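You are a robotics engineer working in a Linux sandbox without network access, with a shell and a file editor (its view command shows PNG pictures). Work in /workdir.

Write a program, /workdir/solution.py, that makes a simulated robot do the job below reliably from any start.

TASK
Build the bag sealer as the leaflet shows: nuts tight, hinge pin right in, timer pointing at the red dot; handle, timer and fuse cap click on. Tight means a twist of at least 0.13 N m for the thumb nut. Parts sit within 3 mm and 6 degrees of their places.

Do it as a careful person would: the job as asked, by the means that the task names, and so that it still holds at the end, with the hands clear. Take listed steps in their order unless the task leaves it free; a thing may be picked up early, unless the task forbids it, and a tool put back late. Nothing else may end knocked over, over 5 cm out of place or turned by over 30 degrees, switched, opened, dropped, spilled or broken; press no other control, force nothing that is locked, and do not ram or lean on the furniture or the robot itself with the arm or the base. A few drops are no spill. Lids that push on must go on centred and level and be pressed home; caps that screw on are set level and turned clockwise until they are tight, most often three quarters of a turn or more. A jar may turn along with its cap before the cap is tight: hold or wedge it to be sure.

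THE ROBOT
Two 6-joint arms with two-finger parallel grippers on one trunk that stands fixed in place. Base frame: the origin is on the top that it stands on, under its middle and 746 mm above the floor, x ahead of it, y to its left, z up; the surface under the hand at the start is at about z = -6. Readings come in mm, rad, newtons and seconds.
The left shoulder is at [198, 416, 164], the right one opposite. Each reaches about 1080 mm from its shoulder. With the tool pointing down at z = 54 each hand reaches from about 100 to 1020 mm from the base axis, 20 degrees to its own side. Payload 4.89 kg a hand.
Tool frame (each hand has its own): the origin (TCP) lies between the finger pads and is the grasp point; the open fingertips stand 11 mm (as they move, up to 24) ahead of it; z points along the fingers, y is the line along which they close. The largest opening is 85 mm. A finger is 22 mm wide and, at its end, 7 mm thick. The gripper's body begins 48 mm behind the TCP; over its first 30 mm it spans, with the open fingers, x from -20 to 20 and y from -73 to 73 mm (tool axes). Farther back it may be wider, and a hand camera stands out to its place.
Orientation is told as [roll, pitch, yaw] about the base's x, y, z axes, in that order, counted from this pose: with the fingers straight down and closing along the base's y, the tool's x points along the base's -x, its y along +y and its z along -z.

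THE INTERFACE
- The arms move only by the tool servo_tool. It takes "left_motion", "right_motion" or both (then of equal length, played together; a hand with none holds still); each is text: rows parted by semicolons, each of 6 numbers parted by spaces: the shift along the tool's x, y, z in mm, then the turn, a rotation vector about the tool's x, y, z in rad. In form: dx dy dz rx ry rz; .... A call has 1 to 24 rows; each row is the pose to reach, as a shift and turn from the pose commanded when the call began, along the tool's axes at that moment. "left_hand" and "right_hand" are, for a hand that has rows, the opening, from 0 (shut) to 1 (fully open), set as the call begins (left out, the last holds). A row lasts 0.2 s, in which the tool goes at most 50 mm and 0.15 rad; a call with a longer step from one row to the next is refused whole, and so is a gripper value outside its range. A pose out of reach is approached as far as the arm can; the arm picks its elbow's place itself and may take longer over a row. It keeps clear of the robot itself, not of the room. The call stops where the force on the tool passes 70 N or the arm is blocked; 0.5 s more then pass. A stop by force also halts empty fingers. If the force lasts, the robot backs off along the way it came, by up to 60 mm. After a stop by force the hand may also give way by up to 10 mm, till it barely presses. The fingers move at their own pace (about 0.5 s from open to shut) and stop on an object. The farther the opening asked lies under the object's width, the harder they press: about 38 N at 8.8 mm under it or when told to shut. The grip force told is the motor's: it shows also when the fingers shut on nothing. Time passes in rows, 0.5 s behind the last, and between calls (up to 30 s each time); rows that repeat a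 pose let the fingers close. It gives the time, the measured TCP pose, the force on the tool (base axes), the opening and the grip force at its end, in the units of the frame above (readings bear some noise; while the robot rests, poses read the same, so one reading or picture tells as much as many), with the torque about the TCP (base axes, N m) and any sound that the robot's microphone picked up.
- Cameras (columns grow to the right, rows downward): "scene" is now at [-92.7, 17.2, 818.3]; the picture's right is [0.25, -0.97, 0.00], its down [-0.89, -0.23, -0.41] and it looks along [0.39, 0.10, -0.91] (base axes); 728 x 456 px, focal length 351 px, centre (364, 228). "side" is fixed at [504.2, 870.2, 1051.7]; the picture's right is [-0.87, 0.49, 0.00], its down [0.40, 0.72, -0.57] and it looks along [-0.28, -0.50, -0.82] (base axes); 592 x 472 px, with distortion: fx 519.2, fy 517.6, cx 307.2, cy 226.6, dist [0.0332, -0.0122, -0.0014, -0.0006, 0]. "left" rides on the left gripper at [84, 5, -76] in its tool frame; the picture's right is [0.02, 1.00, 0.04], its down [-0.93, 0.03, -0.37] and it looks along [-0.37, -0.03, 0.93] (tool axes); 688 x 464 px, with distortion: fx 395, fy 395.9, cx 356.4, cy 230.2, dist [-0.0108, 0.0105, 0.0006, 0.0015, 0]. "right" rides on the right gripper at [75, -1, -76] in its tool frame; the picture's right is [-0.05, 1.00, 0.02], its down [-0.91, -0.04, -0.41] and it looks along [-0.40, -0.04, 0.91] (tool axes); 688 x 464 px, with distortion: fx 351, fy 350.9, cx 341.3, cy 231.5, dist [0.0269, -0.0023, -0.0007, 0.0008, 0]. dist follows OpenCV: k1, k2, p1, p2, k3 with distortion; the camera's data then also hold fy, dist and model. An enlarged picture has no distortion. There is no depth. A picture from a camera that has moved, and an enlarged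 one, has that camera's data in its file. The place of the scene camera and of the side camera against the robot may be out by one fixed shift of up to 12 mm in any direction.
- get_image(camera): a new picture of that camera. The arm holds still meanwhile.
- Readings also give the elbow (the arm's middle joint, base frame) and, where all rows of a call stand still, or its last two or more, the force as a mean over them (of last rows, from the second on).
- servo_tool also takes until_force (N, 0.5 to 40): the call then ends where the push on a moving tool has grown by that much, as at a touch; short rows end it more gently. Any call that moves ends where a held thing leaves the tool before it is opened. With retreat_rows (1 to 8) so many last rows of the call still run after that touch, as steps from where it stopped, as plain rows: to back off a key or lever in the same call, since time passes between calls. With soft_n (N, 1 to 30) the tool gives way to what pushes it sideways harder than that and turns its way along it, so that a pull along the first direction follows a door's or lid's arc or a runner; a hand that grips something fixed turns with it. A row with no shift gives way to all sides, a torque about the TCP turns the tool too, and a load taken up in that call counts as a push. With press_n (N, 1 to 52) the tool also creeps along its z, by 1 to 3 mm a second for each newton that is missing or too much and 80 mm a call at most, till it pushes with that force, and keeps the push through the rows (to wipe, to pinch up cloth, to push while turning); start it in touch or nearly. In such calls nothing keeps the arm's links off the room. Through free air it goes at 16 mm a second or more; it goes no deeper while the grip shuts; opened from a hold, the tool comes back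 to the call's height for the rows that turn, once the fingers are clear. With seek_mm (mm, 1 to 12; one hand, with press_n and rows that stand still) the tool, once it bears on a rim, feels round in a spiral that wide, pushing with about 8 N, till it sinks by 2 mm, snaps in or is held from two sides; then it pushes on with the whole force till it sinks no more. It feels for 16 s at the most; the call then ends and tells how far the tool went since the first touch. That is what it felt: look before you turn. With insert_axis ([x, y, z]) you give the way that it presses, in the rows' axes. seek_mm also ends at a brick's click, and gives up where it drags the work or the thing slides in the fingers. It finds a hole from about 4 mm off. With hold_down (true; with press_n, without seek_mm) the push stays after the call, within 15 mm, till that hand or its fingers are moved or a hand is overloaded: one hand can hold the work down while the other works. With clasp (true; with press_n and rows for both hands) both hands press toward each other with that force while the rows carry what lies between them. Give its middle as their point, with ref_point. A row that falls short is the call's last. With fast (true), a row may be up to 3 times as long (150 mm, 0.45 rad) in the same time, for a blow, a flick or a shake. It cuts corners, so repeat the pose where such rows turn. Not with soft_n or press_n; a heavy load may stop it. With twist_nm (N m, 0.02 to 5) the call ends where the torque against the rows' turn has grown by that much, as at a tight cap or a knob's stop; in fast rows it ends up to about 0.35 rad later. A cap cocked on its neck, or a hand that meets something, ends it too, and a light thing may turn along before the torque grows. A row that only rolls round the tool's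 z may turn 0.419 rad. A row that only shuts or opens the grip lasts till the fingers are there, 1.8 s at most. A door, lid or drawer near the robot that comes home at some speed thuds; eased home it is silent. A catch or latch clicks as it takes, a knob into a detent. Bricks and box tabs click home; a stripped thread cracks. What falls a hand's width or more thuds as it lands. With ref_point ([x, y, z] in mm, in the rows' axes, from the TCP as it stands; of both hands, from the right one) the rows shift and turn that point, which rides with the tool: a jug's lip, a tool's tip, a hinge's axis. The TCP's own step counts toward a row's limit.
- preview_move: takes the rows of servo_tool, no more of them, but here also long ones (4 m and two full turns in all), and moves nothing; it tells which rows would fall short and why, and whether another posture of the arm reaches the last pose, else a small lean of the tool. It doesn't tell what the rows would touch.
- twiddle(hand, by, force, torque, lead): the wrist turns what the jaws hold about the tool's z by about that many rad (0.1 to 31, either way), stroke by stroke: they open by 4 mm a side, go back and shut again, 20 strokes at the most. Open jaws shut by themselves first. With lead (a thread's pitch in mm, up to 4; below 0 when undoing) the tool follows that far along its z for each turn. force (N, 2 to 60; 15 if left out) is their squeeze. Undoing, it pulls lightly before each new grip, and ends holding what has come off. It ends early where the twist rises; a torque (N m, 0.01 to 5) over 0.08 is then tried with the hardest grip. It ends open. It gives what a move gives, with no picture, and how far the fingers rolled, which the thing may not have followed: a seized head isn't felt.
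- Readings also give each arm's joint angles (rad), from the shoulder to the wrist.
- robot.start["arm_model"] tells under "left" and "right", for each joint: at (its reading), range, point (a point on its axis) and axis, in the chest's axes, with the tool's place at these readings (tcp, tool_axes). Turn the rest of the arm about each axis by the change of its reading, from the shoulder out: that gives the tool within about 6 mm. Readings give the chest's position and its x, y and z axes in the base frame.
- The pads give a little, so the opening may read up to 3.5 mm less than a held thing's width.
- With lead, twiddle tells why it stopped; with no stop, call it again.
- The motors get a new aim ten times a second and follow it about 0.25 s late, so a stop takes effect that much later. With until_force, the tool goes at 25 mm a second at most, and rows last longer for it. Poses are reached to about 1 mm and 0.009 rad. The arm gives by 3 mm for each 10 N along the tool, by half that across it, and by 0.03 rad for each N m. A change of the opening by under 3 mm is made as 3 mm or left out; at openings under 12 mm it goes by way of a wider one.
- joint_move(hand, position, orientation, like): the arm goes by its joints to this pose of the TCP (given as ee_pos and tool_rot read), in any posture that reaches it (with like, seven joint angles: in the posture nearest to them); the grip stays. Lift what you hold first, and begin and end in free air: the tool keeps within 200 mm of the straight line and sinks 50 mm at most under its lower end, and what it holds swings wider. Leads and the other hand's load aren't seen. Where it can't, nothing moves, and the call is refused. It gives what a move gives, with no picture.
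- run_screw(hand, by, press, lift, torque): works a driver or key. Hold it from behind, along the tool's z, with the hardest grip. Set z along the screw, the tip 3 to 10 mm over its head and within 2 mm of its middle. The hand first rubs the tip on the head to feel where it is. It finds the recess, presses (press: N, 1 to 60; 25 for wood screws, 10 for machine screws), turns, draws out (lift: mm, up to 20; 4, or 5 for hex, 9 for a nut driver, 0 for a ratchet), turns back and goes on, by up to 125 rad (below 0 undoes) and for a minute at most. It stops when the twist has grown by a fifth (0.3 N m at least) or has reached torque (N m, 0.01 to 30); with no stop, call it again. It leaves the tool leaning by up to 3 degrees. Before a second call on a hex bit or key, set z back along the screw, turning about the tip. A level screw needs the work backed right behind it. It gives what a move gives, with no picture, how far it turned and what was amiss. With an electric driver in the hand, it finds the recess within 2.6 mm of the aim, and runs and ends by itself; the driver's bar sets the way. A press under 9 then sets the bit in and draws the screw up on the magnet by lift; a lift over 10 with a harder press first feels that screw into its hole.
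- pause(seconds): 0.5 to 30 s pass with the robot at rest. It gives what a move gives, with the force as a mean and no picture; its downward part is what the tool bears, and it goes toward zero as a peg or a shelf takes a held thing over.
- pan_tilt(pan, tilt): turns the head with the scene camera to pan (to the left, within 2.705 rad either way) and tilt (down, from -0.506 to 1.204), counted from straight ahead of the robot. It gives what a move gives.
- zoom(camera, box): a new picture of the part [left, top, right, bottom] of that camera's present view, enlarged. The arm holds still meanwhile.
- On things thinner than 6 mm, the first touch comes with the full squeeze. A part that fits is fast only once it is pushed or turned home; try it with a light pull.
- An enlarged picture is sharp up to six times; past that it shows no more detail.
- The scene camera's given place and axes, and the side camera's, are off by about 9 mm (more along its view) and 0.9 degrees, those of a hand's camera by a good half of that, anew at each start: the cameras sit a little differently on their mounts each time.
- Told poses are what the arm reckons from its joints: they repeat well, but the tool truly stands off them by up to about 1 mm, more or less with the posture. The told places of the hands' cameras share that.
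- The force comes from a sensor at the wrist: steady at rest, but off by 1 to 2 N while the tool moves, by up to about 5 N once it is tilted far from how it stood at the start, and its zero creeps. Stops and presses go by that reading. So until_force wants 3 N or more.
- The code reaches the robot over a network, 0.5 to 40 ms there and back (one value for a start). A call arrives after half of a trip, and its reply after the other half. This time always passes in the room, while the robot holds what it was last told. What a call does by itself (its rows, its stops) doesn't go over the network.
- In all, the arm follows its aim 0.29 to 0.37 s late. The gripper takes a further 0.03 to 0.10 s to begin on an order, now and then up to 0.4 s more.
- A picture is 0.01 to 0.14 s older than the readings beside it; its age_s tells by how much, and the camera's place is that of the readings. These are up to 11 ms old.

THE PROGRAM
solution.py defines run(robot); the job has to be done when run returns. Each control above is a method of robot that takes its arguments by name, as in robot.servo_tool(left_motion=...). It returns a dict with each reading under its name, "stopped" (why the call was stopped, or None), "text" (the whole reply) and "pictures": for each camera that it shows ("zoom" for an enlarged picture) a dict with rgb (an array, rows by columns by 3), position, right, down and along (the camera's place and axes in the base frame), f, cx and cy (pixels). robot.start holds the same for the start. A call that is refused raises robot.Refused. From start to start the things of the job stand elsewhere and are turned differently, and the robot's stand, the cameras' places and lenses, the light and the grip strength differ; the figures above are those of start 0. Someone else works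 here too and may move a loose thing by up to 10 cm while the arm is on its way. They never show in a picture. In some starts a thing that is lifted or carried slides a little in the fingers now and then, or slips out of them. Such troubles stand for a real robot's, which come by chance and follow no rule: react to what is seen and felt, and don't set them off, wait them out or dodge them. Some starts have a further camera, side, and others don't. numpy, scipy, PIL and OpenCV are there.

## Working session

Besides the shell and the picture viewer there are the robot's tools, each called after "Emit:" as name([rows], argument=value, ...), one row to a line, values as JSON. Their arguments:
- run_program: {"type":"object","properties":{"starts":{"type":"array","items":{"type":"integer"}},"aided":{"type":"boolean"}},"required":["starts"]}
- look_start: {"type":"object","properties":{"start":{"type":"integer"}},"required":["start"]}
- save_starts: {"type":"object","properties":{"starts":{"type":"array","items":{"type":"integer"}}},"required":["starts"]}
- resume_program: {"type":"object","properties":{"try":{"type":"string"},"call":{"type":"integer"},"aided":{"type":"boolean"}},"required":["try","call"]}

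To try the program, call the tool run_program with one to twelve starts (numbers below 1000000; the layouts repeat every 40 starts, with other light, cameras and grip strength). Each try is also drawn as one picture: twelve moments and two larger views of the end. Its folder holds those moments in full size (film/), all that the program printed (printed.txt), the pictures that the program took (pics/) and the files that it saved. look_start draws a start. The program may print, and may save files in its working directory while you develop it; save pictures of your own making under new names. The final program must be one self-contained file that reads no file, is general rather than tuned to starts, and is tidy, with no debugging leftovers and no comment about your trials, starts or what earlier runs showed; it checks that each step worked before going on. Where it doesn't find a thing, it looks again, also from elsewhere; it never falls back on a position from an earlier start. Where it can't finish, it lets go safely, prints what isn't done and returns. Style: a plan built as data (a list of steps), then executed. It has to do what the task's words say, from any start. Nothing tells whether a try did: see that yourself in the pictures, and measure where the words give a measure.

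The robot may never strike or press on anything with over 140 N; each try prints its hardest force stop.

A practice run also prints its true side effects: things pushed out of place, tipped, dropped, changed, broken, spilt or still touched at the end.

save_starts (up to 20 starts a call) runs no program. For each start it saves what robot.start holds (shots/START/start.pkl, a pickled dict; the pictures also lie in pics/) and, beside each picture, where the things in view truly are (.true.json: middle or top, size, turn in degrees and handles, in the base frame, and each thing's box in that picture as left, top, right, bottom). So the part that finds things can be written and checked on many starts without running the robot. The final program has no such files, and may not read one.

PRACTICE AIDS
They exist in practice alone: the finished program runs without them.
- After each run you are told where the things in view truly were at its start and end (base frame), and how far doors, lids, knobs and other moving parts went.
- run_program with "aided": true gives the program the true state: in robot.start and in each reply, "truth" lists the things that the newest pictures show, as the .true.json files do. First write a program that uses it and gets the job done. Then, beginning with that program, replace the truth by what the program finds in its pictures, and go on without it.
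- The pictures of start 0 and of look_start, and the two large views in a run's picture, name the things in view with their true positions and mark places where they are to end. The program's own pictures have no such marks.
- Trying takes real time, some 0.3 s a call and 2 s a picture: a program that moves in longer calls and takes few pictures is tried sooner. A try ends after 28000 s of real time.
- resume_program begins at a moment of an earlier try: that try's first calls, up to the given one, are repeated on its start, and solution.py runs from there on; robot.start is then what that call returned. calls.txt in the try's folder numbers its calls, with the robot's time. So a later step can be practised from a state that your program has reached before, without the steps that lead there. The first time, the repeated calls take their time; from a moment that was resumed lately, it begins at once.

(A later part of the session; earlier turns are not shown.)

```bash
cd /workdir && cat src/f_rig.py src/g_bench.py
```

```text
# ---------------------------------------------------------------- moving and looking

FULL_GAP = 85.0
ROW_SHIFT, ROW_TURN, ROWS_PER_CALL = 44.0, 0.14, 24
LEAST_STEP = np.array([1, 1, 1, 0.009, 0.009, 0.009])       # the arm makes no smaller step along any base axis
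PARKING = [np.array([swing, lift, bend, lift + bend, PI / 2, 0.0])
           for swing in (-2.3, -1.8, -1.4, -1.0, -0.7, -0.45, -0.2, 0.05, 0.3, 0.6)
           for lift, bend in ((0.0, 1.75), (-0.3, 1.95), (-0.25, 1.6), (0.25, 1.5))]
HEIGHTS = (0, 130, 180, 240, 330)
FAR_AWAY = np.array([[0.0, 0.0, -1000.0, 1.0]])


def between(start, goal, share):
    step = inverse(start) @ goal
    return start @ shift(*share * place_of(step)) @ turn(share * turn_of(step))


def straight(start, goal, stride=ROW_SHIFT, swing=ROW_TURN):
    step = inverse(start) @ goal
    count = int(max(norm(place_of(step)) / stride, norm(turn_of(step)) / swing)) + 1
    return [between(start, goal, (i + 1) / count) for i in range(count)]


class Rig:
    """The robot: its readings, its cameras, and moves that keep clear of the room."""

    def __init__(self, robot):
        self.robot, self.now = robot, robot.start
        pictures = robot.start["pictures"]
        self.lenses = {name: Lens(pictures[name]) for name in ("scene", *HANDS)}
        self.mounts = {hand: inverse(self.pose(hand)) @ told_pose(pictures[hand]) for hand in HANDS}
        self.aims = {hand: self.pose(hand) for hand in HANDS}
        self.clicks = 0
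        self.loads = {hand: NO_BALLS for hand in HANDS}
        self.clutter, self.dice = FAR_AWAY, np.random.default_rng(0)
        self.scene = View(pictures["scene"], self.lenses["scene"], balls=self.own_balls())
        self.table = find_table(self.scene)
        self.leaflet = find_leaflet(self.scene, self.table)

    # readings

    def call(self, control, **arguments):
        reply = getattr(self.robot, control)(**arguments)
        if "left_ee_pos" in reply:
            self.now = reply
            heard = " ".join(line for line in reply["text"].split("\n") if line.startswith("heard"))
            self.clicks += heard.count("snap") + heard.count("click") - heard.count("pop")
        return reply

    def pose(self, hand):
        roll, pitch, yaw = self.now[hand + "_tool_rot"]
        return self.lenses[hand].base @ tool_pose(self.now[hand + "_ee_pos"], yaw, pitch, roll)

    def joints(self, hand):
        return np.delete(self.now[hand + "_joint angles"], 2)

    def gap(self, hand):
        return self.now[hand + "_finger_gap"]

    def force(self, hand):
        return np.array(self.now[hand + "_contact_force"])

    def torque(self, hand):
        return np.array(self.now[hand + "_ft_torque"])

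    # pictures

    def mount(self, hand):
        return self.mounts[hand] @ self.lenses[hand].error

    def aimed(self, hand, point, distance, yaw, pitch=0.0):
        """The tool pose from which the hand's camera looks straight at the point."""
        pose = tool_pose((0, 0, 0), yaw, pitch)
        return shift(*point - apply(pose @ self.mount(hand), (0, 0, distance))) @ pose

    def pixels(self, hand, pose, points):
        lens = self.lenses[hand]
        local = apply(inverse(pose @ self.mount(hand)), points)
        return lens.centre + lens.focal * local[:, :2] / np.maximum(local[:, 2:], 1.0)

    def frames(self, hand, pose, points):
        """Which points would be in the picture from this tool pose."""
        pixels = self.pixels(hand, pose, points)
        return ((pixels > 8) & (pixels < self.lenses[hand].size - 8)).all(1)

    def look(self, hand, points=None, border=6.0):
        """A picture by the hand's camera, enlarged to the given points and a border round them."""
        lens = self.lenses[hand]
        blinds = [(finger_shape(self.gap(side), 0.8), self.pose(side)) for side in HANDS]
        balls = np.vstack([self.bulk(OTHER[hand]), self.balls(hand)[:TRUNK_BALLS]])
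        if points is None:
            return View(self.call("get_image", camera=hand)["pictures"][hand], lens, blinds, balls)
        points = (np.reshape(points, (-1, 1, 3)) + border * np.vstack([np.eye(3), -np.eye(3)])).reshape(-1, 3)
        pixels = np.clip(self.pixels(hand, self.pose(hand), points), 0, lens.size)
        half = lens.size * np.clip((np.ptp(pixels, axis=0) / lens.size).max(), 1 / 6, 1) / 2
        middle = np.clip((pixels.min(0) + pixels.max(0)) / 2, half, lens.size - half)
        box = [int(round(v)) for v in (*(middle - half), *(middle + half))]
        return View(self.call("zoom", camera=hand, box=box)["pictures"]["zoom"], lens, blinds, balls)

    # clearance

    def balls(self, hand, joints=None, load=None):
        eye = place_of(self.mounts[hand])
        extras = [(0, side * y, z, r) for y, z, r in ((18, 6, 18), (30, -22, 24), (46, -60, 28)) for side in (-1, 1)]
        extras += [(*eye + (7, 0, -16), 28), (55, 0, -118, 22)]
        extras = np.vstack([extras, self.loads[hand] if load is None else load])
        return arm_balls(hand, self.joints(hand) if joints is None else joints, extras)

    def bulk(self, hand, joints=None):
        """The balls of the mast and of this arm without its fingers: what blocks the other hand's sight."""
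        balls = self.balls(hand, joints, NO_BALLS)
        return np.vstack([MAST, np.delete(balls, sum(LINK_BALLS) + np.arange(4), 0)])

    def sweep(self, hand, poses):
        joints = [joints_for(hand, pose) for pose in poses]
        return np.vstack([NO_BALLS] + [self.balls(hand, q) for q in joints if q is not None])

    def own_balls(self):
        return np.vstack([MAST] + [self.balls(hand) for hand in HANDS]) + (0, 0, 0, 12)

    def room_gap(self, balls):
        """How clear one arm is of the walls, the leaflet, the mast and itself, and its links of the table."""
        moving = balls[sum(LINK_BALLS[:2]) + 2:]
        local = apply(inverse(self.table), moving[:, :3])
        walls = np.minimum(-local[:, 0], local[:, 1] + TABLE_WIDTH / 2) - moving[:, 3]
        links = balls[TRUNK_BALLS:sum(LINK_BALLS)]
        return min(walls.min() - 15, (links[:, 2] - links[:, 3]).min() - self.table[2, 3] - 15, ball_gap(links, self.clutter),
                   solid_gap(moving, LEAFLET_STAND.solids[0], self.leaflet),
                   ball_gap(moving, MAST), ball_gap(balls[HAND_BALLS:], balls[:TRUNK_BALLS]) - 28)

    @cached_property
    def berths(self):
        """For each arm, the joint angles and balls of the postures in which it may wait."""
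        postures = {hand: [(joints, self.balls(hand, joints, NO_BALLS)) for joints in PARKING] for hand in HANDS}
        return {hand: [posture for posture in postures[hand] if self.room_gap(posture[1]) > 25] for hand in HANDS}

    def ease(self, hand, poses, load=None):
        """The least clearance of the arm in these poses, if the other arm is put where it suits."""
        joints = [joints_for(hand, pose) for pose in poses]
        if any(q is None for q in joints) or np.ptp([q[5] for q in joints]) > 4:
            return -100.0
        balls = [self.balls(hand, q, load) for q in joints]
        least, apart = min(40.0, *map(self.room_gap, balls)), -100.0
        for _, other in self.berths[OTHER[hand]]:
            apart = max(apart, ball_gap(np.vstack(balls), other) - 15)
            if apart >= least:
                break
        return min(least, apart)

    def ways(self, hand, goal, detours):
        """Ways to the goal: up, across by the joints and down; then so many with a chance bend in them."""
        start = self.pose(hand)
        folds = [(height, fold * np.array([0, -1, 1, 0, 0, 0]), 0.5) for height in HEIGHTS for fold in (0, 0.3, -0.3)]
        for _ in range(detours):
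            swing, lift, bend, roll = self.dice.uniform(-1, 1, 4) * (0.7, 0.7, 0.7, 1.5)
            folds.append((self.dice.choice(HEIGHTS), np.array([swing, lift, bend, lift + bend, 0, roll]), self.dice.random()))
        for height, fold, share in folds:
            ends = [raised(pose, max(0.0, self.table[2, 3] + height - pose[2, 3])) for pose in (start, goal)]
            first, last = (joints_for(hand, pose) for pose in ends)
            if last is None or (first is None and height > 0):
                continue
            first = self.joints(hand) if first is None else first
            via = first + share * (last - first) + fold
            knots = [start] + [pose_for(hand, joints) for a, b in ((first, via), (via, last))
                               for joints in np.linspace(a, b, int(np.abs(b - a).max() / 0.13) + 2)[:-1]] + [ends[1], goal]
            knots[1] = ends[0]
            yield [pose for a, b in zip(knots, knots[1:]) if not np.allclose(a, b) for pose in straight(a, b)] or [goal]

    def route(self, hand, goal, avoid=FAR_AWAY, detours=0):
        """The clearest of some ways to the goal: its spare clearance, its poses and the balls that it sweeps."""
        best, here, last = (-np.inf, None, None), self.balls(hand), joints_for(hand, goal)
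        if last is None:
            return best
        wanted = min(20, self.room_gap(here) - 3, self.room_gap(self.balls(hand, last)) - 3)
        apart, ends = min(25, ball_gap(here, avoid) - 3), np.array([self.pose(hand)[:2, 3], goal[:2, 3]])
        for poses in self.ways(hand, goal, detours):
            clear, swept = np.inf, [here]
            for index, pose in enumerate(poses):
                joints = joints_for(hand, pose)
                if joints is not None:
                    swept.append(self.balls(hand, joints))
                    clear = min(clear, self.room_gap(swept[-1]) - wanted, ball_gap(swept[-1], avoid) - apart)
                    if norm(ends - pose[:2, 3]).min() > 8:
                        clear = min(clear, ball_gap(swept[-1], self.clutter) - 12)
                elif index > 1:
                    clear = -np.inf
                if clear <= best[0]:
                    break
            else:
                best = clear, poses, np.vstack(swept)
            if best[0] >= 0:
                break
        return best

    def make_way(self, hand, needed, insist=True):
        """Put this arm where it is clear of the balls that the other one needs, which may first have to give way."""
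        present, other = ball_gap(self.balls(hand), needed), OTHER[hand]
        if present > 30:
            return
        options = []
        for joints, _ in self.berths[hand]:
            joints = np.r_[joints[:5], np.clip(self.joints(hand)[5], -2.8, 2.8)]
            balls = self.balls(hand, joints)
            if self.room_gap(balls) > 20 and ball_gap(balls, needed) > present + 3:
                effort = 15 * np.abs(joints - self.joints(hand)).max()
                options.append((min(ball_gap(balls, needed), 110) - effort, pose_for(hand, joints)))
        berths = [pose for _, pose in sorted(options, key=lambda option: -option[0])[:6]]
        for detours, pose in itertools.product((0, 40), berths):
            clear, poses, _ = self.route(hand, pose, self.balls(other), detours)
            if clear >= 0:
                return self.follow(hand, poses)
        if berths and insist:
            clear, _, swept = self.route(hand, berths[0], detours=40)
            if clear > -12:
                self.make_way(other, swept, False)
                self.make_way(hand, needed, False)

    # moves

    def send(self, hand, poses, gap=None, **options):
        """One call that leads the tool through these poses."""
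        back = inverse(self.aims[hand])
        rows = [np.r_[place_of(back @ pose), turn_of(back @ pose)] for pose in poses]
        arguments = {hand + "_motion": "; ".join(" ".join(f"{v:.5f}" for v in row) for row in rows), **options}
        if gap is not None:
            arguments[hand + "_hand"] = float(np.clip(gap / FULL_GAP, 0, 1))
        reply = self.call("servo_tool", **arguments)
        lag = offset(self.pose(hand), poses[-1])
        if reply["stopped"] or "now the measured" in reply["text"] or "press_n" in options:
            lag[:] = 0
        play = LEAST_STEP * (0.7 + 0.4 * max(norm(self.force(hand)) - 2, 0))
        self.aims[hand] = nudged(self.pose(hand), np.clip(lag, -play, play))
        return reply

    def follow(self, hand, poses, gap=None, settle=0):
        """Lead the tool through free air along these poses."""
        poses = list(poses) + [poses[-1]] * settle
        while poses:
            rows = straight(self.aims[hand], poses[0], 49, 0.148) + poses[1:]
            reply = self.send(hand, rows[:ROWS_PER_CALL], gap)
            if reply["stopped"]:
                raise Trouble(f"the {hand} arm was {reply['stopped'].split(';')[0]}")
            if norm(place_of(rows[:ROWS_PER_CALL][-1]) - place_of(self.pose(hand))) > 8:
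                raise Trouble(f"the {hand} arm fell short of its way")
            poses = rows[ROWS_PER_CALL:]

    def travel(self, hand, goal, gap=None, then=(), settle=2):
        """Go to the goal by a clear way, with the other arm out of it and of the poses that are to follow."""
        clear, poses, swept = self.route(hand, goal, detours=60)
        if clear < -12:
            raise Trouble(f"the {hand} arm has no clear way")
        self.make_way(OTHER[hand], np.vstack([swept, self.sweep(hand, then)]))
        if ball_gap(swept, self.balls(OTHER[hand])) < 20:
            clear, poses, _ = self.route(hand, goal, self.balls(OTHER[hand]), 80)
            if clear < -18:
                raise Trouble("the arms are in each other's way")
        self.follow(hand, poses, gap, settle)

    def move(self, hand, goal, gap=None, stride=ROW_SHIFT, settle=0):
        self.follow(hand, straight(self.aims[hand], goal, stride), gap, settle)

    def land(self, hand, goal, point, slack):
        """Bring a point that rides with the tool to where the goal has it, within the slack of each axis.

        The arm comes to rest anywhere within half a step of its aim, so an axis that is off is landed anew.
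        """
        self.move(hand, goal, stride=15, settle=1)
        rider = shift(*apply(inverse(goal), point))
        for _ in range(10):
            miss = offset(self.pose(hand) @ rider, goal @ rider)
            miss *= np.abs(miss) > slack
            if not miss.any():
                return
            aim = nudged(self.aims[hand], miss - 0.7 * np.clip(miss, -LEAST_STEP / 2, LEAST_STEP / 2))
            self.follow(hand, [nudged(aim, 2.4 * LEAST_STEP * (miss != 0)), aim])

    def push(self, hand, way, force, stride=2.0):
        """Go the given way unless the push against it grows to the force; tells how much of the way is left."""
        goal, start = shift(*way) @ self.aims[hand], place_of(self.pose(hand))
        rows = straight(self.aims[hand], goal, max(stride, norm(way) / (ROWS_PER_CALL - 1)))
        self.send(hand, rows, until_force=force)
        return norm(way) - (place_of(self.pose(hand)) - start) @ unit(way)

    def grip(self, hand, gap, rows=2):
        self.send(hand, [self.aims[hand]] * rows, gap)
        return self.gap(hand)
# ---------------------------------------------------------------- how the parts can be held

@dataclass(eq=False)
class Grasp:
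    pose: np.ndarray        # of the tool, in the part's frame
    width: float
    cost: float


@dataclass(eq=False)
class Kind:
    name: str
    shape: Shape
    grasps: list
    twins: list             # the turns of its own frame that leave it the same
    foci: np.ndarray        # the places where it meets the body, to be looked at closely
    round: bool
    squeeze: float          # how far under its width the fingers are told to go


SPINS = [turn(angle * EZ) for angle in np.arange(24) * PI / 12]


def grasps_at(tips, back, across, width, cost):
    """The two grasps, with the camera on either side, whose fingers end at tips and close along across."""
    place = np.asarray(tips, float) + tip_depth(width) * back
    return [Grasp(frame(place, side * np.cross(across, back), -back), width, cost) for side in (1, -1)]


def long_grasps(k, middle, width, depths):
    """Grasps from above, near the middle of a long part; depths are (height of the fingertips, cost)."""
    return [grasp for x in (0, -14, 14, -28, 28) for z, cost in depths
            for grasp in grasps_at((k * middle + x, 0, z), EZ, EY, k * width, cost + abs(x) / 3)]


def side_grasps(k, middle, half_width, height):
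    """Grasps of a long part that lies on its side."""
    return [grasp for x in (-28, 28) for side in (-1, 1)
            for grasp in grasps_at((k * middle + x, side * (2 - k * half_width), k * height / 2), side * EY, EZ, k * height, 0)]


def round_grasps(k, radius, low, high, centre, usual=0):
    """Grasps of a round part by its band from low to high, from all slopes, with the fingertips within its radius."""
    radius, band, grasps = k * radius, k * np.linspace(low, high, 60), []
    for degrees in range(0, 181, 15):
        sin, cos = np.sin(np.radians(degrees)), np.cos(np.radians(degrees))
        beyond = min(radius - 1.3 - 11 * abs(cos), 5) if 20 < degrees < 160 else 0.0
        for z in np.arange(-7.5, band[-1] + 12, 1.5):
            depth, aside = beyond * sin + (band - z) * cos, beyond * cos - (band - z) * sin
            held = band[(depth > 0) & (np.abs(aside) < 10.5)]
            if len(held) and np.ptp(held) > 3.8 and depth.max() < 24:
                cost = (0.1 * abs(degrees - usual) + max(min(np.ptp(band), 11) - np.ptp(held), 0)
                        + 0.1 * abs(held.mean() - k * centre) + 0.1 * abs(depth.max() - 15))
                grasps += grasps_at((-beyond, 0, z), np.array([sin, 0, cos]), EY, 2 * radius, cost)
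    return grasps


def catalogue(k):
    """The kinds of parts, for a set of k times the usual size."""
    same, either_way = [np.eye(4)], [np.eye(4), turn(PI * EZ)]
    def any_face(height):
        return either_way + [shift(z=k * height) @ turn(PI * axis) for axis in (EX, EY)]

    eyelets = [grasp for x in (-110, 110) for grasp in grasps_at((k * x, 0, 1.2), EZ, EY, k * 13.7, 30)]
    rows = [
        ("insulating bar", long_grasps(k, 0, 13.6, [(3, 0), (8, 9)]) + side_grasps(k, 0, 6.8, 11.7), any_face(12), (-85, 85)),
        ("heating strip", long_grasps(k, 0, 5.6, [(-1.7, 0)]) + eyelets, either_way, (-110, 110)),
        ("non-stick cover", long_grasps(k, 0, 21, [(2, 0)]), either_way, (-70, 70)),
        ("clamp strip", long_grasps(k, 0, 13.8, [(0, 0), (1.3, 2)]), any_face(6), (-75, 75)),
        ("pressure arm", long_grasps(k, -3, 19.8, [(12, 0)]) + side_grasps(k, -3, 9.9, 31.8), same, (-115, 120)),
        ("thumb nut", round_grasps(k, 8.75, 0.5, 11.5, 6), SPINS, (0,)),
        ("ceramic fuse", round_grasps(k, 3.05, 0.5, 31.5, 16), SPINS, (0,)),
        ("timer knob", round_grasps(k, 12.9, 0.5, 16, 8), same, (0,)),
        ("fuse cap", round_grasps(k, 10.35, 0.5, 22, 13), SPINS, (0,)),
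        ("hinge pin", round_grasps(k, 7, 38.5, 51, 36, usual=90), SPINS, (0,)),
        ("arm handle", round_grasps(k, 17.95, 17, 26.6, 19), SPINS, (0,)),
    ]
    kinds = {}
    for name, grasps, twins, foci in rows:
        shape = SHAPES[name].scaled(k)
        kinds[name] = Kind(name, shape, grasps, twins, np.array([(k * x, 0, shape.middle[2]) for x in foci]),
                           len(foci) == 1, 2.5 if shape.limp else 9.0)
    return kinds


@lru_cache(maxsize=None)
def hand_points(gap):
    """Points all over the fingers and the gripper's body, in the tool's frame."""
    points = [(x, y, -48) for x in (-20, 20) for y in np.linspace(-1, 1, 9) * (gap / 5 + 56)]
    for box in finger_boxes(gap):
        step = 3.7 if box[0, 1] < 15 else 10
        xs, ys = (np.linspace(low, high, int((high - low) / step) + 2) for low, high in box[:2])
        points += [(x, y, box[2, 1] - z) for x in xs for y in ys for z in (0, 5, 12, 24)
                   if z == 0 or x in box[0] or y in box[1]]
    return np.array(points + [(x, y, -55) for x in (65, 90, 115) for y in (-28, 0, 28)], float)


def clearance(points, things, enough=5.0):
    """How near the points come to the things (shape, pose)."""
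    least = enough
    for shape, pose in things:
        local = apply(inverse(pose), points)
        near = (np.abs(local - shape.middle) < np.ptp(shape.corners, axis=0) / 2 + enough).all(1)
        if near.any():
            least = min(least, shape.distance(local[near]).min())
    return least


# ---------------------------------------------------------------- what is where

@dataclass(eq=False)
class Part:
    kind: Kind
    local: np.ndarray       # its pose on what carries it
    carrier: str = "table"  # "table" while it lies loose, a hand, or "body" once it is fitted
    sag: float = 0.0
    shunned: list = field(default_factory=list)     # tool poses in which the fingers could not take it


class Bench:
    """The body and the parts, as last seen."""

    def __init__(self, rig, body, scale):
        self.rig, self.body, self.scale, self.height = rig, body, scale, body[2, 3]
        self.shape, self.rough_shape = BODY.scaled(scale), ROUGH_BODY.scaled(scale)
        self.kinds, self.parts = catalogue(scale), []
        self.refresh()

    def on_body(self, points):
        return apply(self.body, self.scale * np.asarray(points, float))

    def seat(self, step):
        return self.body @ resized(step.seat, self.scale)

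    def carrier_pose(self, carrier):
        return self.rig.pose(carrier) if carrier in HANDS else self.body if carrier == "body" else np.eye(4)

    def pose(self, part):
        return self.carrier_pose(part.carrier) @ part.local

    def put(self, part, pose, carrier=None):
        part.carrier = carrier or part.carrier
        part.local = inverse(self.carrier_pose(part.carrier)) @ pose
        if part not in self.parts:
            self.parts.append(part)
        self.refresh()

    def forget(self, part):
        self.parts = [other for other in self.parts if other is not part]
        self.refresh()

    def held(self, hand):
        return next((part for part in self.parts if part.carrier == hand), None)

    def things(self, but=None):
        """The body and all known parts, as (shape, pose)."""
        return [(self.shape, self.body)] + [(part.kind.shape, self.pose(part)) for part in self.parts if part is not but]

    def refresh(self):
        """Tell the arms what they carry and what stands in their way."""
        body = [(x, y, 35, 48) for x in range(-120, 121, 40) for y in (-30, 30)] + [(125, 20, 85, 30)]
        clutter = [np.c_[self.on_body(np.array(body)[:, :3]), np.array(body)[:, 3]]]
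        self.rig.loads = {hand: NO_BALLS for hand in HANDS}
        for part in self.parts:
            balls = part.kind.shape.balls()
            if part.carrier in HANDS:
                self.rig.loads[part.carrier] = np.c_[apply(part.local, balls[:, :3]), balls[:, 3]]
            else:
                clutter.append(np.c_[apply(self.pose(part), balls[:, :3]), balls[:, 3]])
        self.rig.clutter = np.vstack(clutter)
```

```bash
cd /workdir && cat src/h_calibrate.py src/i_measure.py src/i_search.py
```

```text
# ---------------------------------------------------------------- finding the body; the cameras' true seats

USUAL_SCALE = 0.96


def spot_body(view, table, leaflet):
    """About where the body stands in this view, either way round: the large blue oblong. Also how well it shows."""
    step, z = 6.0, table[2, 3] + 42
    grid = apply(table, plan_grid((-TABLE_DEPTH, 0), (-TABLE_WIDTH / 2, TABLE_WIDTH / 2), step, 42))
    seen = view.sees(grid, [(LEAFLET_STAND, leaflet)])
    if not seen.any():
        return Fit(table)
    cold = -warmth(sample(view.tones(2), view.project(grid)))
    blue = (np.clip((cold - 0.4 * max(np.percentile(cold[seen], 99), 0.3)) * 6, -1, 1) * seen).astype(np.float32)
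    cells = plan_grid((-180, 181), (-180, 181), step, 0)
    best = Fit(table)
    for yaw in np.radians(np.arange(0, 180, 4)):
        x, y = np.abs(cells @ heading(yaw)), np.abs(cells @ heading(yaw + PI / 2))
        inner, outer = (x < 146) & (y < 62), (x < 170) & (y < 86)
        score = cv2.filter2D(blue, -1, (1.4 * inner - 0.4 * outer) / inner.sum(), borderType=cv2.BORDER_CONSTANT)
        cell = np.unravel_index(score.argmax(), score.shape)
        if score[cell] > best.score:
            best = Fit(level((*grid[cell][:2], table[2, 3]), yaw + yaw_of(table)), float(score[cell]))
    return best


def easy_view(rig, hand, point, distance, yaw, pitch):
    """A tool pose that looks at the point from about this side, or None."""
    for aside in (0, 0.3, -0.3, 0.6, -0.6, 0.9, -0.9):
        pose = rig.aimed(hand, point, distance, yaw + aside, pitch)
        if rig.ease(hand, [pose]) > 15 and rig.route(hand, pose)[0] >= 0:
            return pose
    return None


def fit_body_roughly(bench, view, guess):
    """The body in this picture, from a guess that may be well off and the wrong way round."""
    fits = []
    for start in (guess, guess @ turn(PI * EZ)):
        fitted = [(part.kind.shape, part.local) for part in bench.parts if part.carrier == "body"]
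        pose = fit_edges(bench.rough_shape, start, [view], (20, 20, 20, 0.01, 0.01, 0.2), (14, 10, 7, 5, 3, 2), 4,
                         [(shape, start @ local) for shape, local in fitted]).pose
        fits.append(fit_edges(bench.shape, pose, [view], (9, 9, 9, 0.02, 0.02, 0.05), (4, 3, 2, 1, 0.5), 1.5,
                              [(shape, pose @ local) for shape, local in fitted]))
    return best_fit(fits)


def find_body(bench, hand):
    """Look for the body with the hand's camera: where it was, else where the head's camera shows it."""
    rig = bench.rig
    for side in (PI / 2, -PI / 2, 0, PI):
        pose = easy_view(rig, hand, bench.on_body((0, 0, DECK)), 330, yaw_of(bench.body) + side, 0.1)
        if pose is None:
            continue
        rig.travel(hand, pose, FULL_GAP)
        view = rig.look(hand)
        fit = fit_body_roughly(bench, view, spot_body(view, rig.table, rig.leaflet).pose)
        log("find_body", hand, fit.score, fit.count)  # DEV
        if fit.score > 0.35 and fit.count > 150:
            return fit.pose
        scene = View(rig.call("get_image", camera="scene")["pictures"]["scene"], rig.lenses["scene"], balls=rig.own_balls())
        bench.body = max((spot_body(v, rig.table, rig.leaflet) for v in (view, scene)), key=lambda spot: spot.score).pose
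        bench.refresh()
    raise Trouble("the sealer's body was not found")


STATIONS = [(0, 330, -PI / 2, 0.35), (40, 230, -PI / 2, -0.5), (40, 220, 0, -0.35), (40, 230, PI / 2, 0), (-40, 200, PI, 0)]
SPARE_STATIONS = [(0, 250, PI / 2, -0.45), (0, 320, PI / 2, 0.3), (0, 230, -PI / 2, 0), (0, 240, PI, -0.4), (0, 300, 0, 0.2)]
LANDMARKS = np.array([(-94, 20, 65), (46, -5, 65), (125, 20, 90), (-24, -39, 60), (86, 20, 65), (-127, -44, 70)], float)


def sight_body(bench, hand):
    """The camera's told pose and the body's landmarks as it sees them from here; None if they show badly."""
    view = bench.rig.look(hand)
    pose = fit_edges(bench.rough_shape, bench.body, [view], (20, 20, 20, 0.01, 0.01, 0.2), (14, 10, 7, 5, 3, 2), 4).pose
    views = [bench.rig.look(hand, apply(pose, bench.scale * np.array(point)), 48) for point in ((-80, 0, 65), (90, 10, 75))]
    fit = fit_edges(bench.shape, pose, views, (9, 9, 9, 0.03, 0.03, 0.03), (3, 2, 1, 0.5, 0.4, 0.4))
    log("station", hand, fit.score, fit.count)  # DEV
    return (view.told, apply(inverse(view.pose) @ fit.pose, bench.scale * LANDMARKS)) if fit.score > 0.4 else None


def solve_camera(bench, sightings):
    """The camera's seat, the body's pose and its scale that make all sightings agree, and how far each is off."""
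    def unpack(x):
        return shift(*x[:3]) @ turn(x[3:6]), level(place_of(bench.body) + x[6:9], yaw_of(bench.body) + x[9]), 1 + x[10]

    def misses(x):
        error, body, size = unpack(x)
        return np.ravel([apply(told @ error, size * seen) - apply(body, size * bench.scale * LANDMARKS)
                         for told, seen in sightings])

    result = least_squares(misses, np.zeros(11))
    error, body, size = unpack(result.x)
    return error, body, size * bench.scale, np.sqrt((result.fun.reshape(len(sightings), -1) ** 2).mean(1))


def calibrate(bench, hand):
    """Find how the hand's camera truly sits by looking at the body from all sides; gives the body's pose and scale."""
    rig = bench.rig
    for _ in range(3):
        bench.body = find_body(bench, hand)
        bench.refresh()
        sightings = []
        for stations in (STATIONS, SPARE_STATIONS):
            poses = [easy_view(rig, hand, bench.on_body((x, 0, 60)), distance, yaw_of(bench.body) + yaw, pitch)
                     for x, distance, yaw, pitch in stations]
            for pose in sorted((pose for pose in poses if pose is not None), key=lambda pose: joints_for(hand, pose)[5],
                               reverse=bool(rig.joints(hand)[5] > 0)):
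                rig.travel(hand, pose)
                sightings += filter(None, [sight_body(bench, hand)])
                if len(sightings) >= len(STATIONS):
                    error, body, scale, misses = solve_camera(bench, sightings)
                    log("cal", hand, place_of(error), scale, place_of(body), yaw_of(body), misses)  # DEV
                    if misses.max() < 0.33:
                        rig.lenses[hand].error = error
                        return body, scale
                    del sightings[misses.argmax()]
    raise Trouble(f"the {hand} camera's views of the body do not agree")


def set_up(rig):
    """Find the body and its size, and bring both hand cameras and both arms into agreement on it."""
    bench = Bench(rig, spot_body(rig.scene, rig.table, rig.leaflet).pose, USUAL_SCALE)
    (body, scale), (left_body, left_scale) = calibrate(bench, "right"), calibrate(bench, "left")
    bench = Bench(rig, raised(body, DECK * (scale - left_scale) / 2), (scale + left_scale) / 2)
    left_body = raised(left_body, DECK * (left_scale - bench.scale))
    if norm(offset(left_body, bench.body) * (1, 1, 1, 150, 150, 150)) < 3:
        rig.lenses["left"].base = bench.body @ inverse(left_body)
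        rig.aims["left"] = rig.lenses["left"].base @ rig.aims["left"]
    else:
        bench.body = left_body
    rig.table[2, 3] = bench.height
    bench.refresh()
    return bench
# ---------------------------------------------------------------- measuring a part

def resting(kind, pose):
    """The pose swung to the nearest in which the part lies square to the table."""
    up = pose[2, :3]
    faces = [EZ, -EZ] + ([unit(up * (1, 1, 0))] if kind.round else [EY, -EY])
    return swung(pose, apply(pose, kind.shape.middle), pose[:3, :3] @ max(faces, key=lambda face: face @ up), EZ)


def fit_part(kind, pose, views, blinds, reaches=(4, 2, 1, 0.5), sag=0.0):
    """Fit a part's model to the views. A lean too slight to show on so small a part is taken out."""
    slack, spacing = np.array([4, 4, 4, 0.15, 0.15, 0 if kind.round else 0.15]), 1.0 if kind.round else 1.5
    fit = fit_edges(kind.shape, pose, views, slack, reaches, spacing, blinds, pose[:3, :3], sag)
    size = np.ptp(kind.shape.corners, axis=0)
    levers = np.maximum(np.roll(size, 1), np.roll(size, 2)) / 2
    leans = turn_of(inverse(fit.pose) @ resting(kind, fit.pose))
    slight = (levers < 23) & (np.abs(leans) * levers < 1.1)
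    if kind.round:
        slight &= np.abs(fit.pose[2, :3]) < 0.5
    pose = fit.pose @ turned_about(np.eye(4), kind.shape.middle, leans * slight)
    slack[3:] *= ~slight
    return fit_edges(kind.shape, pose, views, slack, (0.8, 0.4, 0.35), spacing, blinds, pose[:3, :3], fit.sag)


def close_ups(bench, hand, kind, pose, border=6.0):
    """Enlarged pictures of the part: all of it, and the ends of a long one."""
    rig = bench.rig
    views = [rig.look(hand, apply(pose, kind.shape.corners), border)]
    if not kind.round:
        foci = apply(pose, kind.foci)
        views += [rig.look(hand, focus, border + 14 + kind.shape.corners[:, 1].max())
                  for focus in foci[rig.frames(hand, rig.pose(hand), foci)]]
    return views


def with_pointer(kind, pose, views):
    """The knob's pose, turned so that its x axis runs along its red pointer."""
    if kind.name != "timer knob":
        return pose
    angles, top = np.radians(np.arange(360)), kind.shape.corners[:, 2].max()
    rays = np.linspace(0.3, 0.6, 6)[:, None, None] * top * np.array([heading(angle) for angle in angles])
    points = apply(pose, rays + 1.07 * top * EZ)
    red = np.zeros(360)
    for view in views:
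        colours = np.log(sample(view.tones(1), view.project(points)) + 8)
        redness = colours[..., 0] - colours[..., 1]
        red += (np.maximum(redness - np.median(redness) - 0.2, 0) * view.sees(points, [(kind.shape, pose)])).sum(0)
    return pose @ turn(angles[ndimage.gaussian_filter1d(red, 8, mode="wrap").argmax()] * EZ) if red.sum() > 5 else pose
# ---------------------------------------------------------------- searching for loose parts

GREY, WHITE, DARK, BLUE, RED, YELLOW, EDGY, SPECK = range(8)
CELL = 2.0
SEARCHED = ((-TABLE_DEPTH + 10, -20), (-TABLE_WIDTH / 2 + 10, TABLE_WIDTH / 2 - 10))
SUPPORTS = (0, 8, 16)       # the table, a board on it, the rails on a board
SURVEY = [(x, y) for y, xs in ((-170, (-560, -385, -210)), (-380, (-210, -385, -560)),
                               (170, (-560, -385, -210)), (380, (-210, -385, -560))) for x in xs]


def ground_of(view, height):
    """Where the ray of every fourth pixel meets this height."""
    return view.on_level(plan_grid((1.5, view.size[1]), (1.5, view.size[0]), 4, 0)[..., 1::-1], height)


@lru_cache(maxsize=32)
def tints(view):
    """How much each pixel has of each tint, from 0 to 1, mostly against the wood around it."""
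    def ramp(value, low, high):
        return np.clip((value - low) / (high - low), 0, 1)

    def around(image, low, high):
        return low + cv2.medianBlur(np.uint8(255 * ramp(image, low, high)), 81) * np.float32((high - low) / 255)

    colours = np.log(view.tones(0.7) + 8)
    light, red, yellow = colours.mean(2), colours[..., 0] - colours[..., 1], colours[..., 1] - colours[..., 2]
    warm, lighter = red + yellow, light - around(light, 2, 6)
    wood, smooth = around(warm, 0.33, 2), cv2.GaussianBlur(warm, (0, 0), 1.0)
    grey = ramp(wood - warm, 0.06 + 0.08 * wood, 0.14 + 0.25 * wood) * ramp(warm, -0.3, -0.15)
    rim = np.sort([np.roll(smooth, step, (0, 1)) for step in np.rint(hoop(8)).astype(int)], 0)[2]
    slope = np.sqrt(sum(norm(change) ** 2 for change in np.gradient(np.log(view.tones(1.4) + 8), axis=(0, 1))))
    return np.float32([grey, grey * ramp(lighter, 0, 0.3), grey * ramp(lighter, 0.3, -0.1), ramp(warm, 0.15, -0.2),
                       ramp(red - around(red, -0.5, 1.5), 0.2, 0.4),
                       ramp(yellow - red - around(yellow - red, -0.5, 1.5), 0.1, 0.4),
                       ramp(slope - np.median(slope), 0.012, 0.04), ramp(rim - smooth, 0.05, 0.25) * ramp(warm, -0.3, -0.15)])


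def spots(xs, ys):
    return np.array(list(itertools.product(np.ravel(xs), np.ravel(ys))), float)


def hoop(*radii):
    return np.vstack([circle(0, EZ, radius, 10)[0][:, :2] for radius in radii])


def oblong_look(tint, half_length, beside):
    stretches = np.linspace(-half_length + 5, half_length - 5, 18).reshape(3, 6)
    return ([(tint, True, spots(xs, 0)) for xs in stretches] + [(tint, False, spots(stretches[:, ::2], (-beside, beside))),
            (tint, False, spots((-half_length - 7, half_length + 7), (0, beside)))])


def blob_look(tint, within, beyond):
    return [(tint, True, hoop(within / 2)), (tint, True, hoop(within)), (tint, False, hoop(beyond))]


ALONG = np.linspace(-85, 85, 8)
BAR_LOOK = oblong_look(WHITE, 93, 14)
COVER_LOOK = ([(EDGY, True, spots(ALONG, y)) for y in (-31.7, (-10, 10), 31.7)]
              + [(EDGY, True, spots(x, (-26, -18, 0, 18, 26))) for x in (-94, 94)]
              + [(EDGY, True, spots((-69, -65, 65, 69), (-24, 24))), (EDGY, False, spots(ALONG[2:6], (-23, 0, 23))),
                 (GREY, False, spots(ALONG[2:6], (-25, -12, 0, 12, 25)))])
STRIP_LOOK = oblong_look(GREY, 98, 8)[:4] + [(YELLOW, True, hoop(4.5) + (x, 0)) for x in (-105.5, 105.5)]
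PIN_LOOK = [(YELLOW, True, hoop(4) + (18, 0)), (GREY, True, spots(np.arange(-22, 8, 4), 0)),
            (YELLOW, False, hoop(14) + (18, 0)), (GREY, False, spots((-36, -42, -48), 0))]
# How the kinds look from above, the plainest first: at what height, in which turns, and where tints are there or wanting.
LOOKS = {
    "pressure arm": [(25, range(0, 180, 3), oblong_look(BLUE, 134, 28))],
    "clamp strip": [(7, range(0, 180, 3), BAR_LOOK)],
    "insulating bar": [(11, range(0, 180, 3), BAR_LOOK)],
    "heating strip": [(1, np.arange(0, 180, 1.5), STRIP_LOOK)],
    "non-stick cover": [(3, range(0, 180, 2), COVER_LOOK)],
    "fuse cap": [(15, [0], blob_look(RED, 7, 22))],
    "arm handle": [(25, [0], blob_look(DARK, 13, 27))],
    "timer knob": [(15, [0], blob_look(WHITE, 9.5, 21))],
    "hinge pin": [(7, range(0, 360, 15), PIN_LOOK)],
    "thumb nut": [(7, [0], blob_look(DARK, 6.5, 15))],
    "ceramic fuse": [(31, [0], blob_look(SPECK, 1.6, 7)), (3, range(0, 180, 15), oblong_look(SPECK, 16, 8))],
}


class Chart:
    """The tints of several pictures, laid together on a plan of the table or the body's top, without what is known."""

    def __init__(self, bench, views, on_body=False):
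        self.table, self.size, self.masks, self.plans = bench.rig.table, bench.scale / USUAL_SCALE, {}, {}
        self.supports = (DECK * bench.scale + 4,) if on_body else SUPPORTS
        self.grid = plan_grid(*SEARCHED, CELL, 0)
        body, *known = bench.things()
        known += [(LEAFLET_STAND, bench.rig.leaflet @ shift(-12, side * 14)) for side in (-1, 1)]
        for view in views:
            points = ground_of(view, bench.height)
            seen = view.sees(points, known) & (view.sees(points, [body]) != on_body)
            self.masks[view] = cv2.resize(np.float32(ndimage.binary_erosion(seen)), tuple(view.size))

    def plan(self, tint, height):
        """The mean of the pictures' tint, for things at this height."""
        if (tint, height) not in self.plans:
            total = np.zeros((*self.grid.shape[:2], 2), np.float32)
            for view, mask in self.masks.items():
                pixels = view.size * spots((0.3, 0.7), (0.3, 0.7))
                local = apply(inverse(self.table), view.on_level(pixels, self.table[2, 3] + height))
                warp = cv2.getPerspectiveTransform(np.float32(pixels), np.float32((local - self.grid[0, 0])[:, 1::-1] / CELL))
                total += cv2.warpPerspective(np.dstack([mask * tints(view)[tint], mask]), warp, self.grid.shape[1::-1])
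            self.plans[tint, height] = total[..., 0] / (total[..., 1] + 0.05)
        return self.plans[tint, height]

    def matches(self, height, yaw, look):
        """The cells in which the plan has this look, and how clearly."""
        cells, product = None, 1.0
        for tint, wanted, points in look:
            plan, steps = self.plan(tint, height), np.rint(self.size * points @ turn(yaw * EZ)[:2, :2].T / CELL).astype(int)
            if cells is None:
                cells = np.argwhere(sum(np.roll(plan, -step, (0, 1)) for step in steps) > 0.3 * len(steps))
            share = plan[tuple(np.clip(cells[:, None] + steps, 0, np.array(plan.shape) - 1).T)].mean(0)
            product = product * (0.04 + 0.96 * (share if wanted else (1 - share) ** 2))
            cells, product = cells[product > 0.45 ** len(look)], product[product > 0.45 ** len(look)]
        return cells, product ** (1 / len(look))

    def hints(self, name):
        """Where parts of this kind may lie, the likeliest first: level poses on their support."""
        found = [np.zeros((0, 5))]
        for (height, degrees, look), support in itertools.product(LOOKS[name], self.supports):
            for yaw in np.radians(degrees):
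                cells, scores = self.matches(support + height, yaw, look)
                found.append(np.c_[scores, self.grid[tuple(cells.T)] + support * EZ, np.full(len(cells), yaw)])
        found = np.vstack(found)
        while len(found):
            score, *place, yaw = found[found[:, 0].argmax()]
            away = found[:, 1:4] - place
            reach = max(SHAPES[name].radius * 0.7, 12)
            found = found[(np.abs(away @ heading(yaw)) > reach) | (np.abs(away @ heading(yaw + PI / 2)) > 12)]
            yield score, self.table @ level(place, yaw)


def look_down(bench, point, distance=330):
    """Bring a free hand's camera over the point, or as near as it gets; tells which, or None."""
    rig, options = bench.rig, []
    inward = unit(apply(rig.table, (-TABLE_DEPTH / 2, 0, 0)) - point)
    for hand, short, pitch, yaw in itertools.product(HANDS, (0, 60, 120), (0.35, 0.0, -0.3), np.arange(12) * PI / 6):
        pose = rig.aimed(hand, point + short * inward, distance, yaw, pitch)
        joints = joints_for(hand, pose)
        if joints is not None and bench.held(hand) is None:
            effort = np.abs(joints - rig.joints(hand)).max() + 12 * max(joints[0] - 0.55, 0) + short / 30
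            options.append((effort - 3 * pitch + 0.7 * abs(np.sin(yaw - yaw_of(rig.table))), hand, pose))
    for _, hand, pose in sorted(options, key=lambda option: option[0]):
        if rig.ease(hand, [pose]) > 15 and rig.route(hand, pose)[0] >= 0:
            rig.travel(hand, pose, FULL_GAP, settle=1)
            return hand
    return None
```

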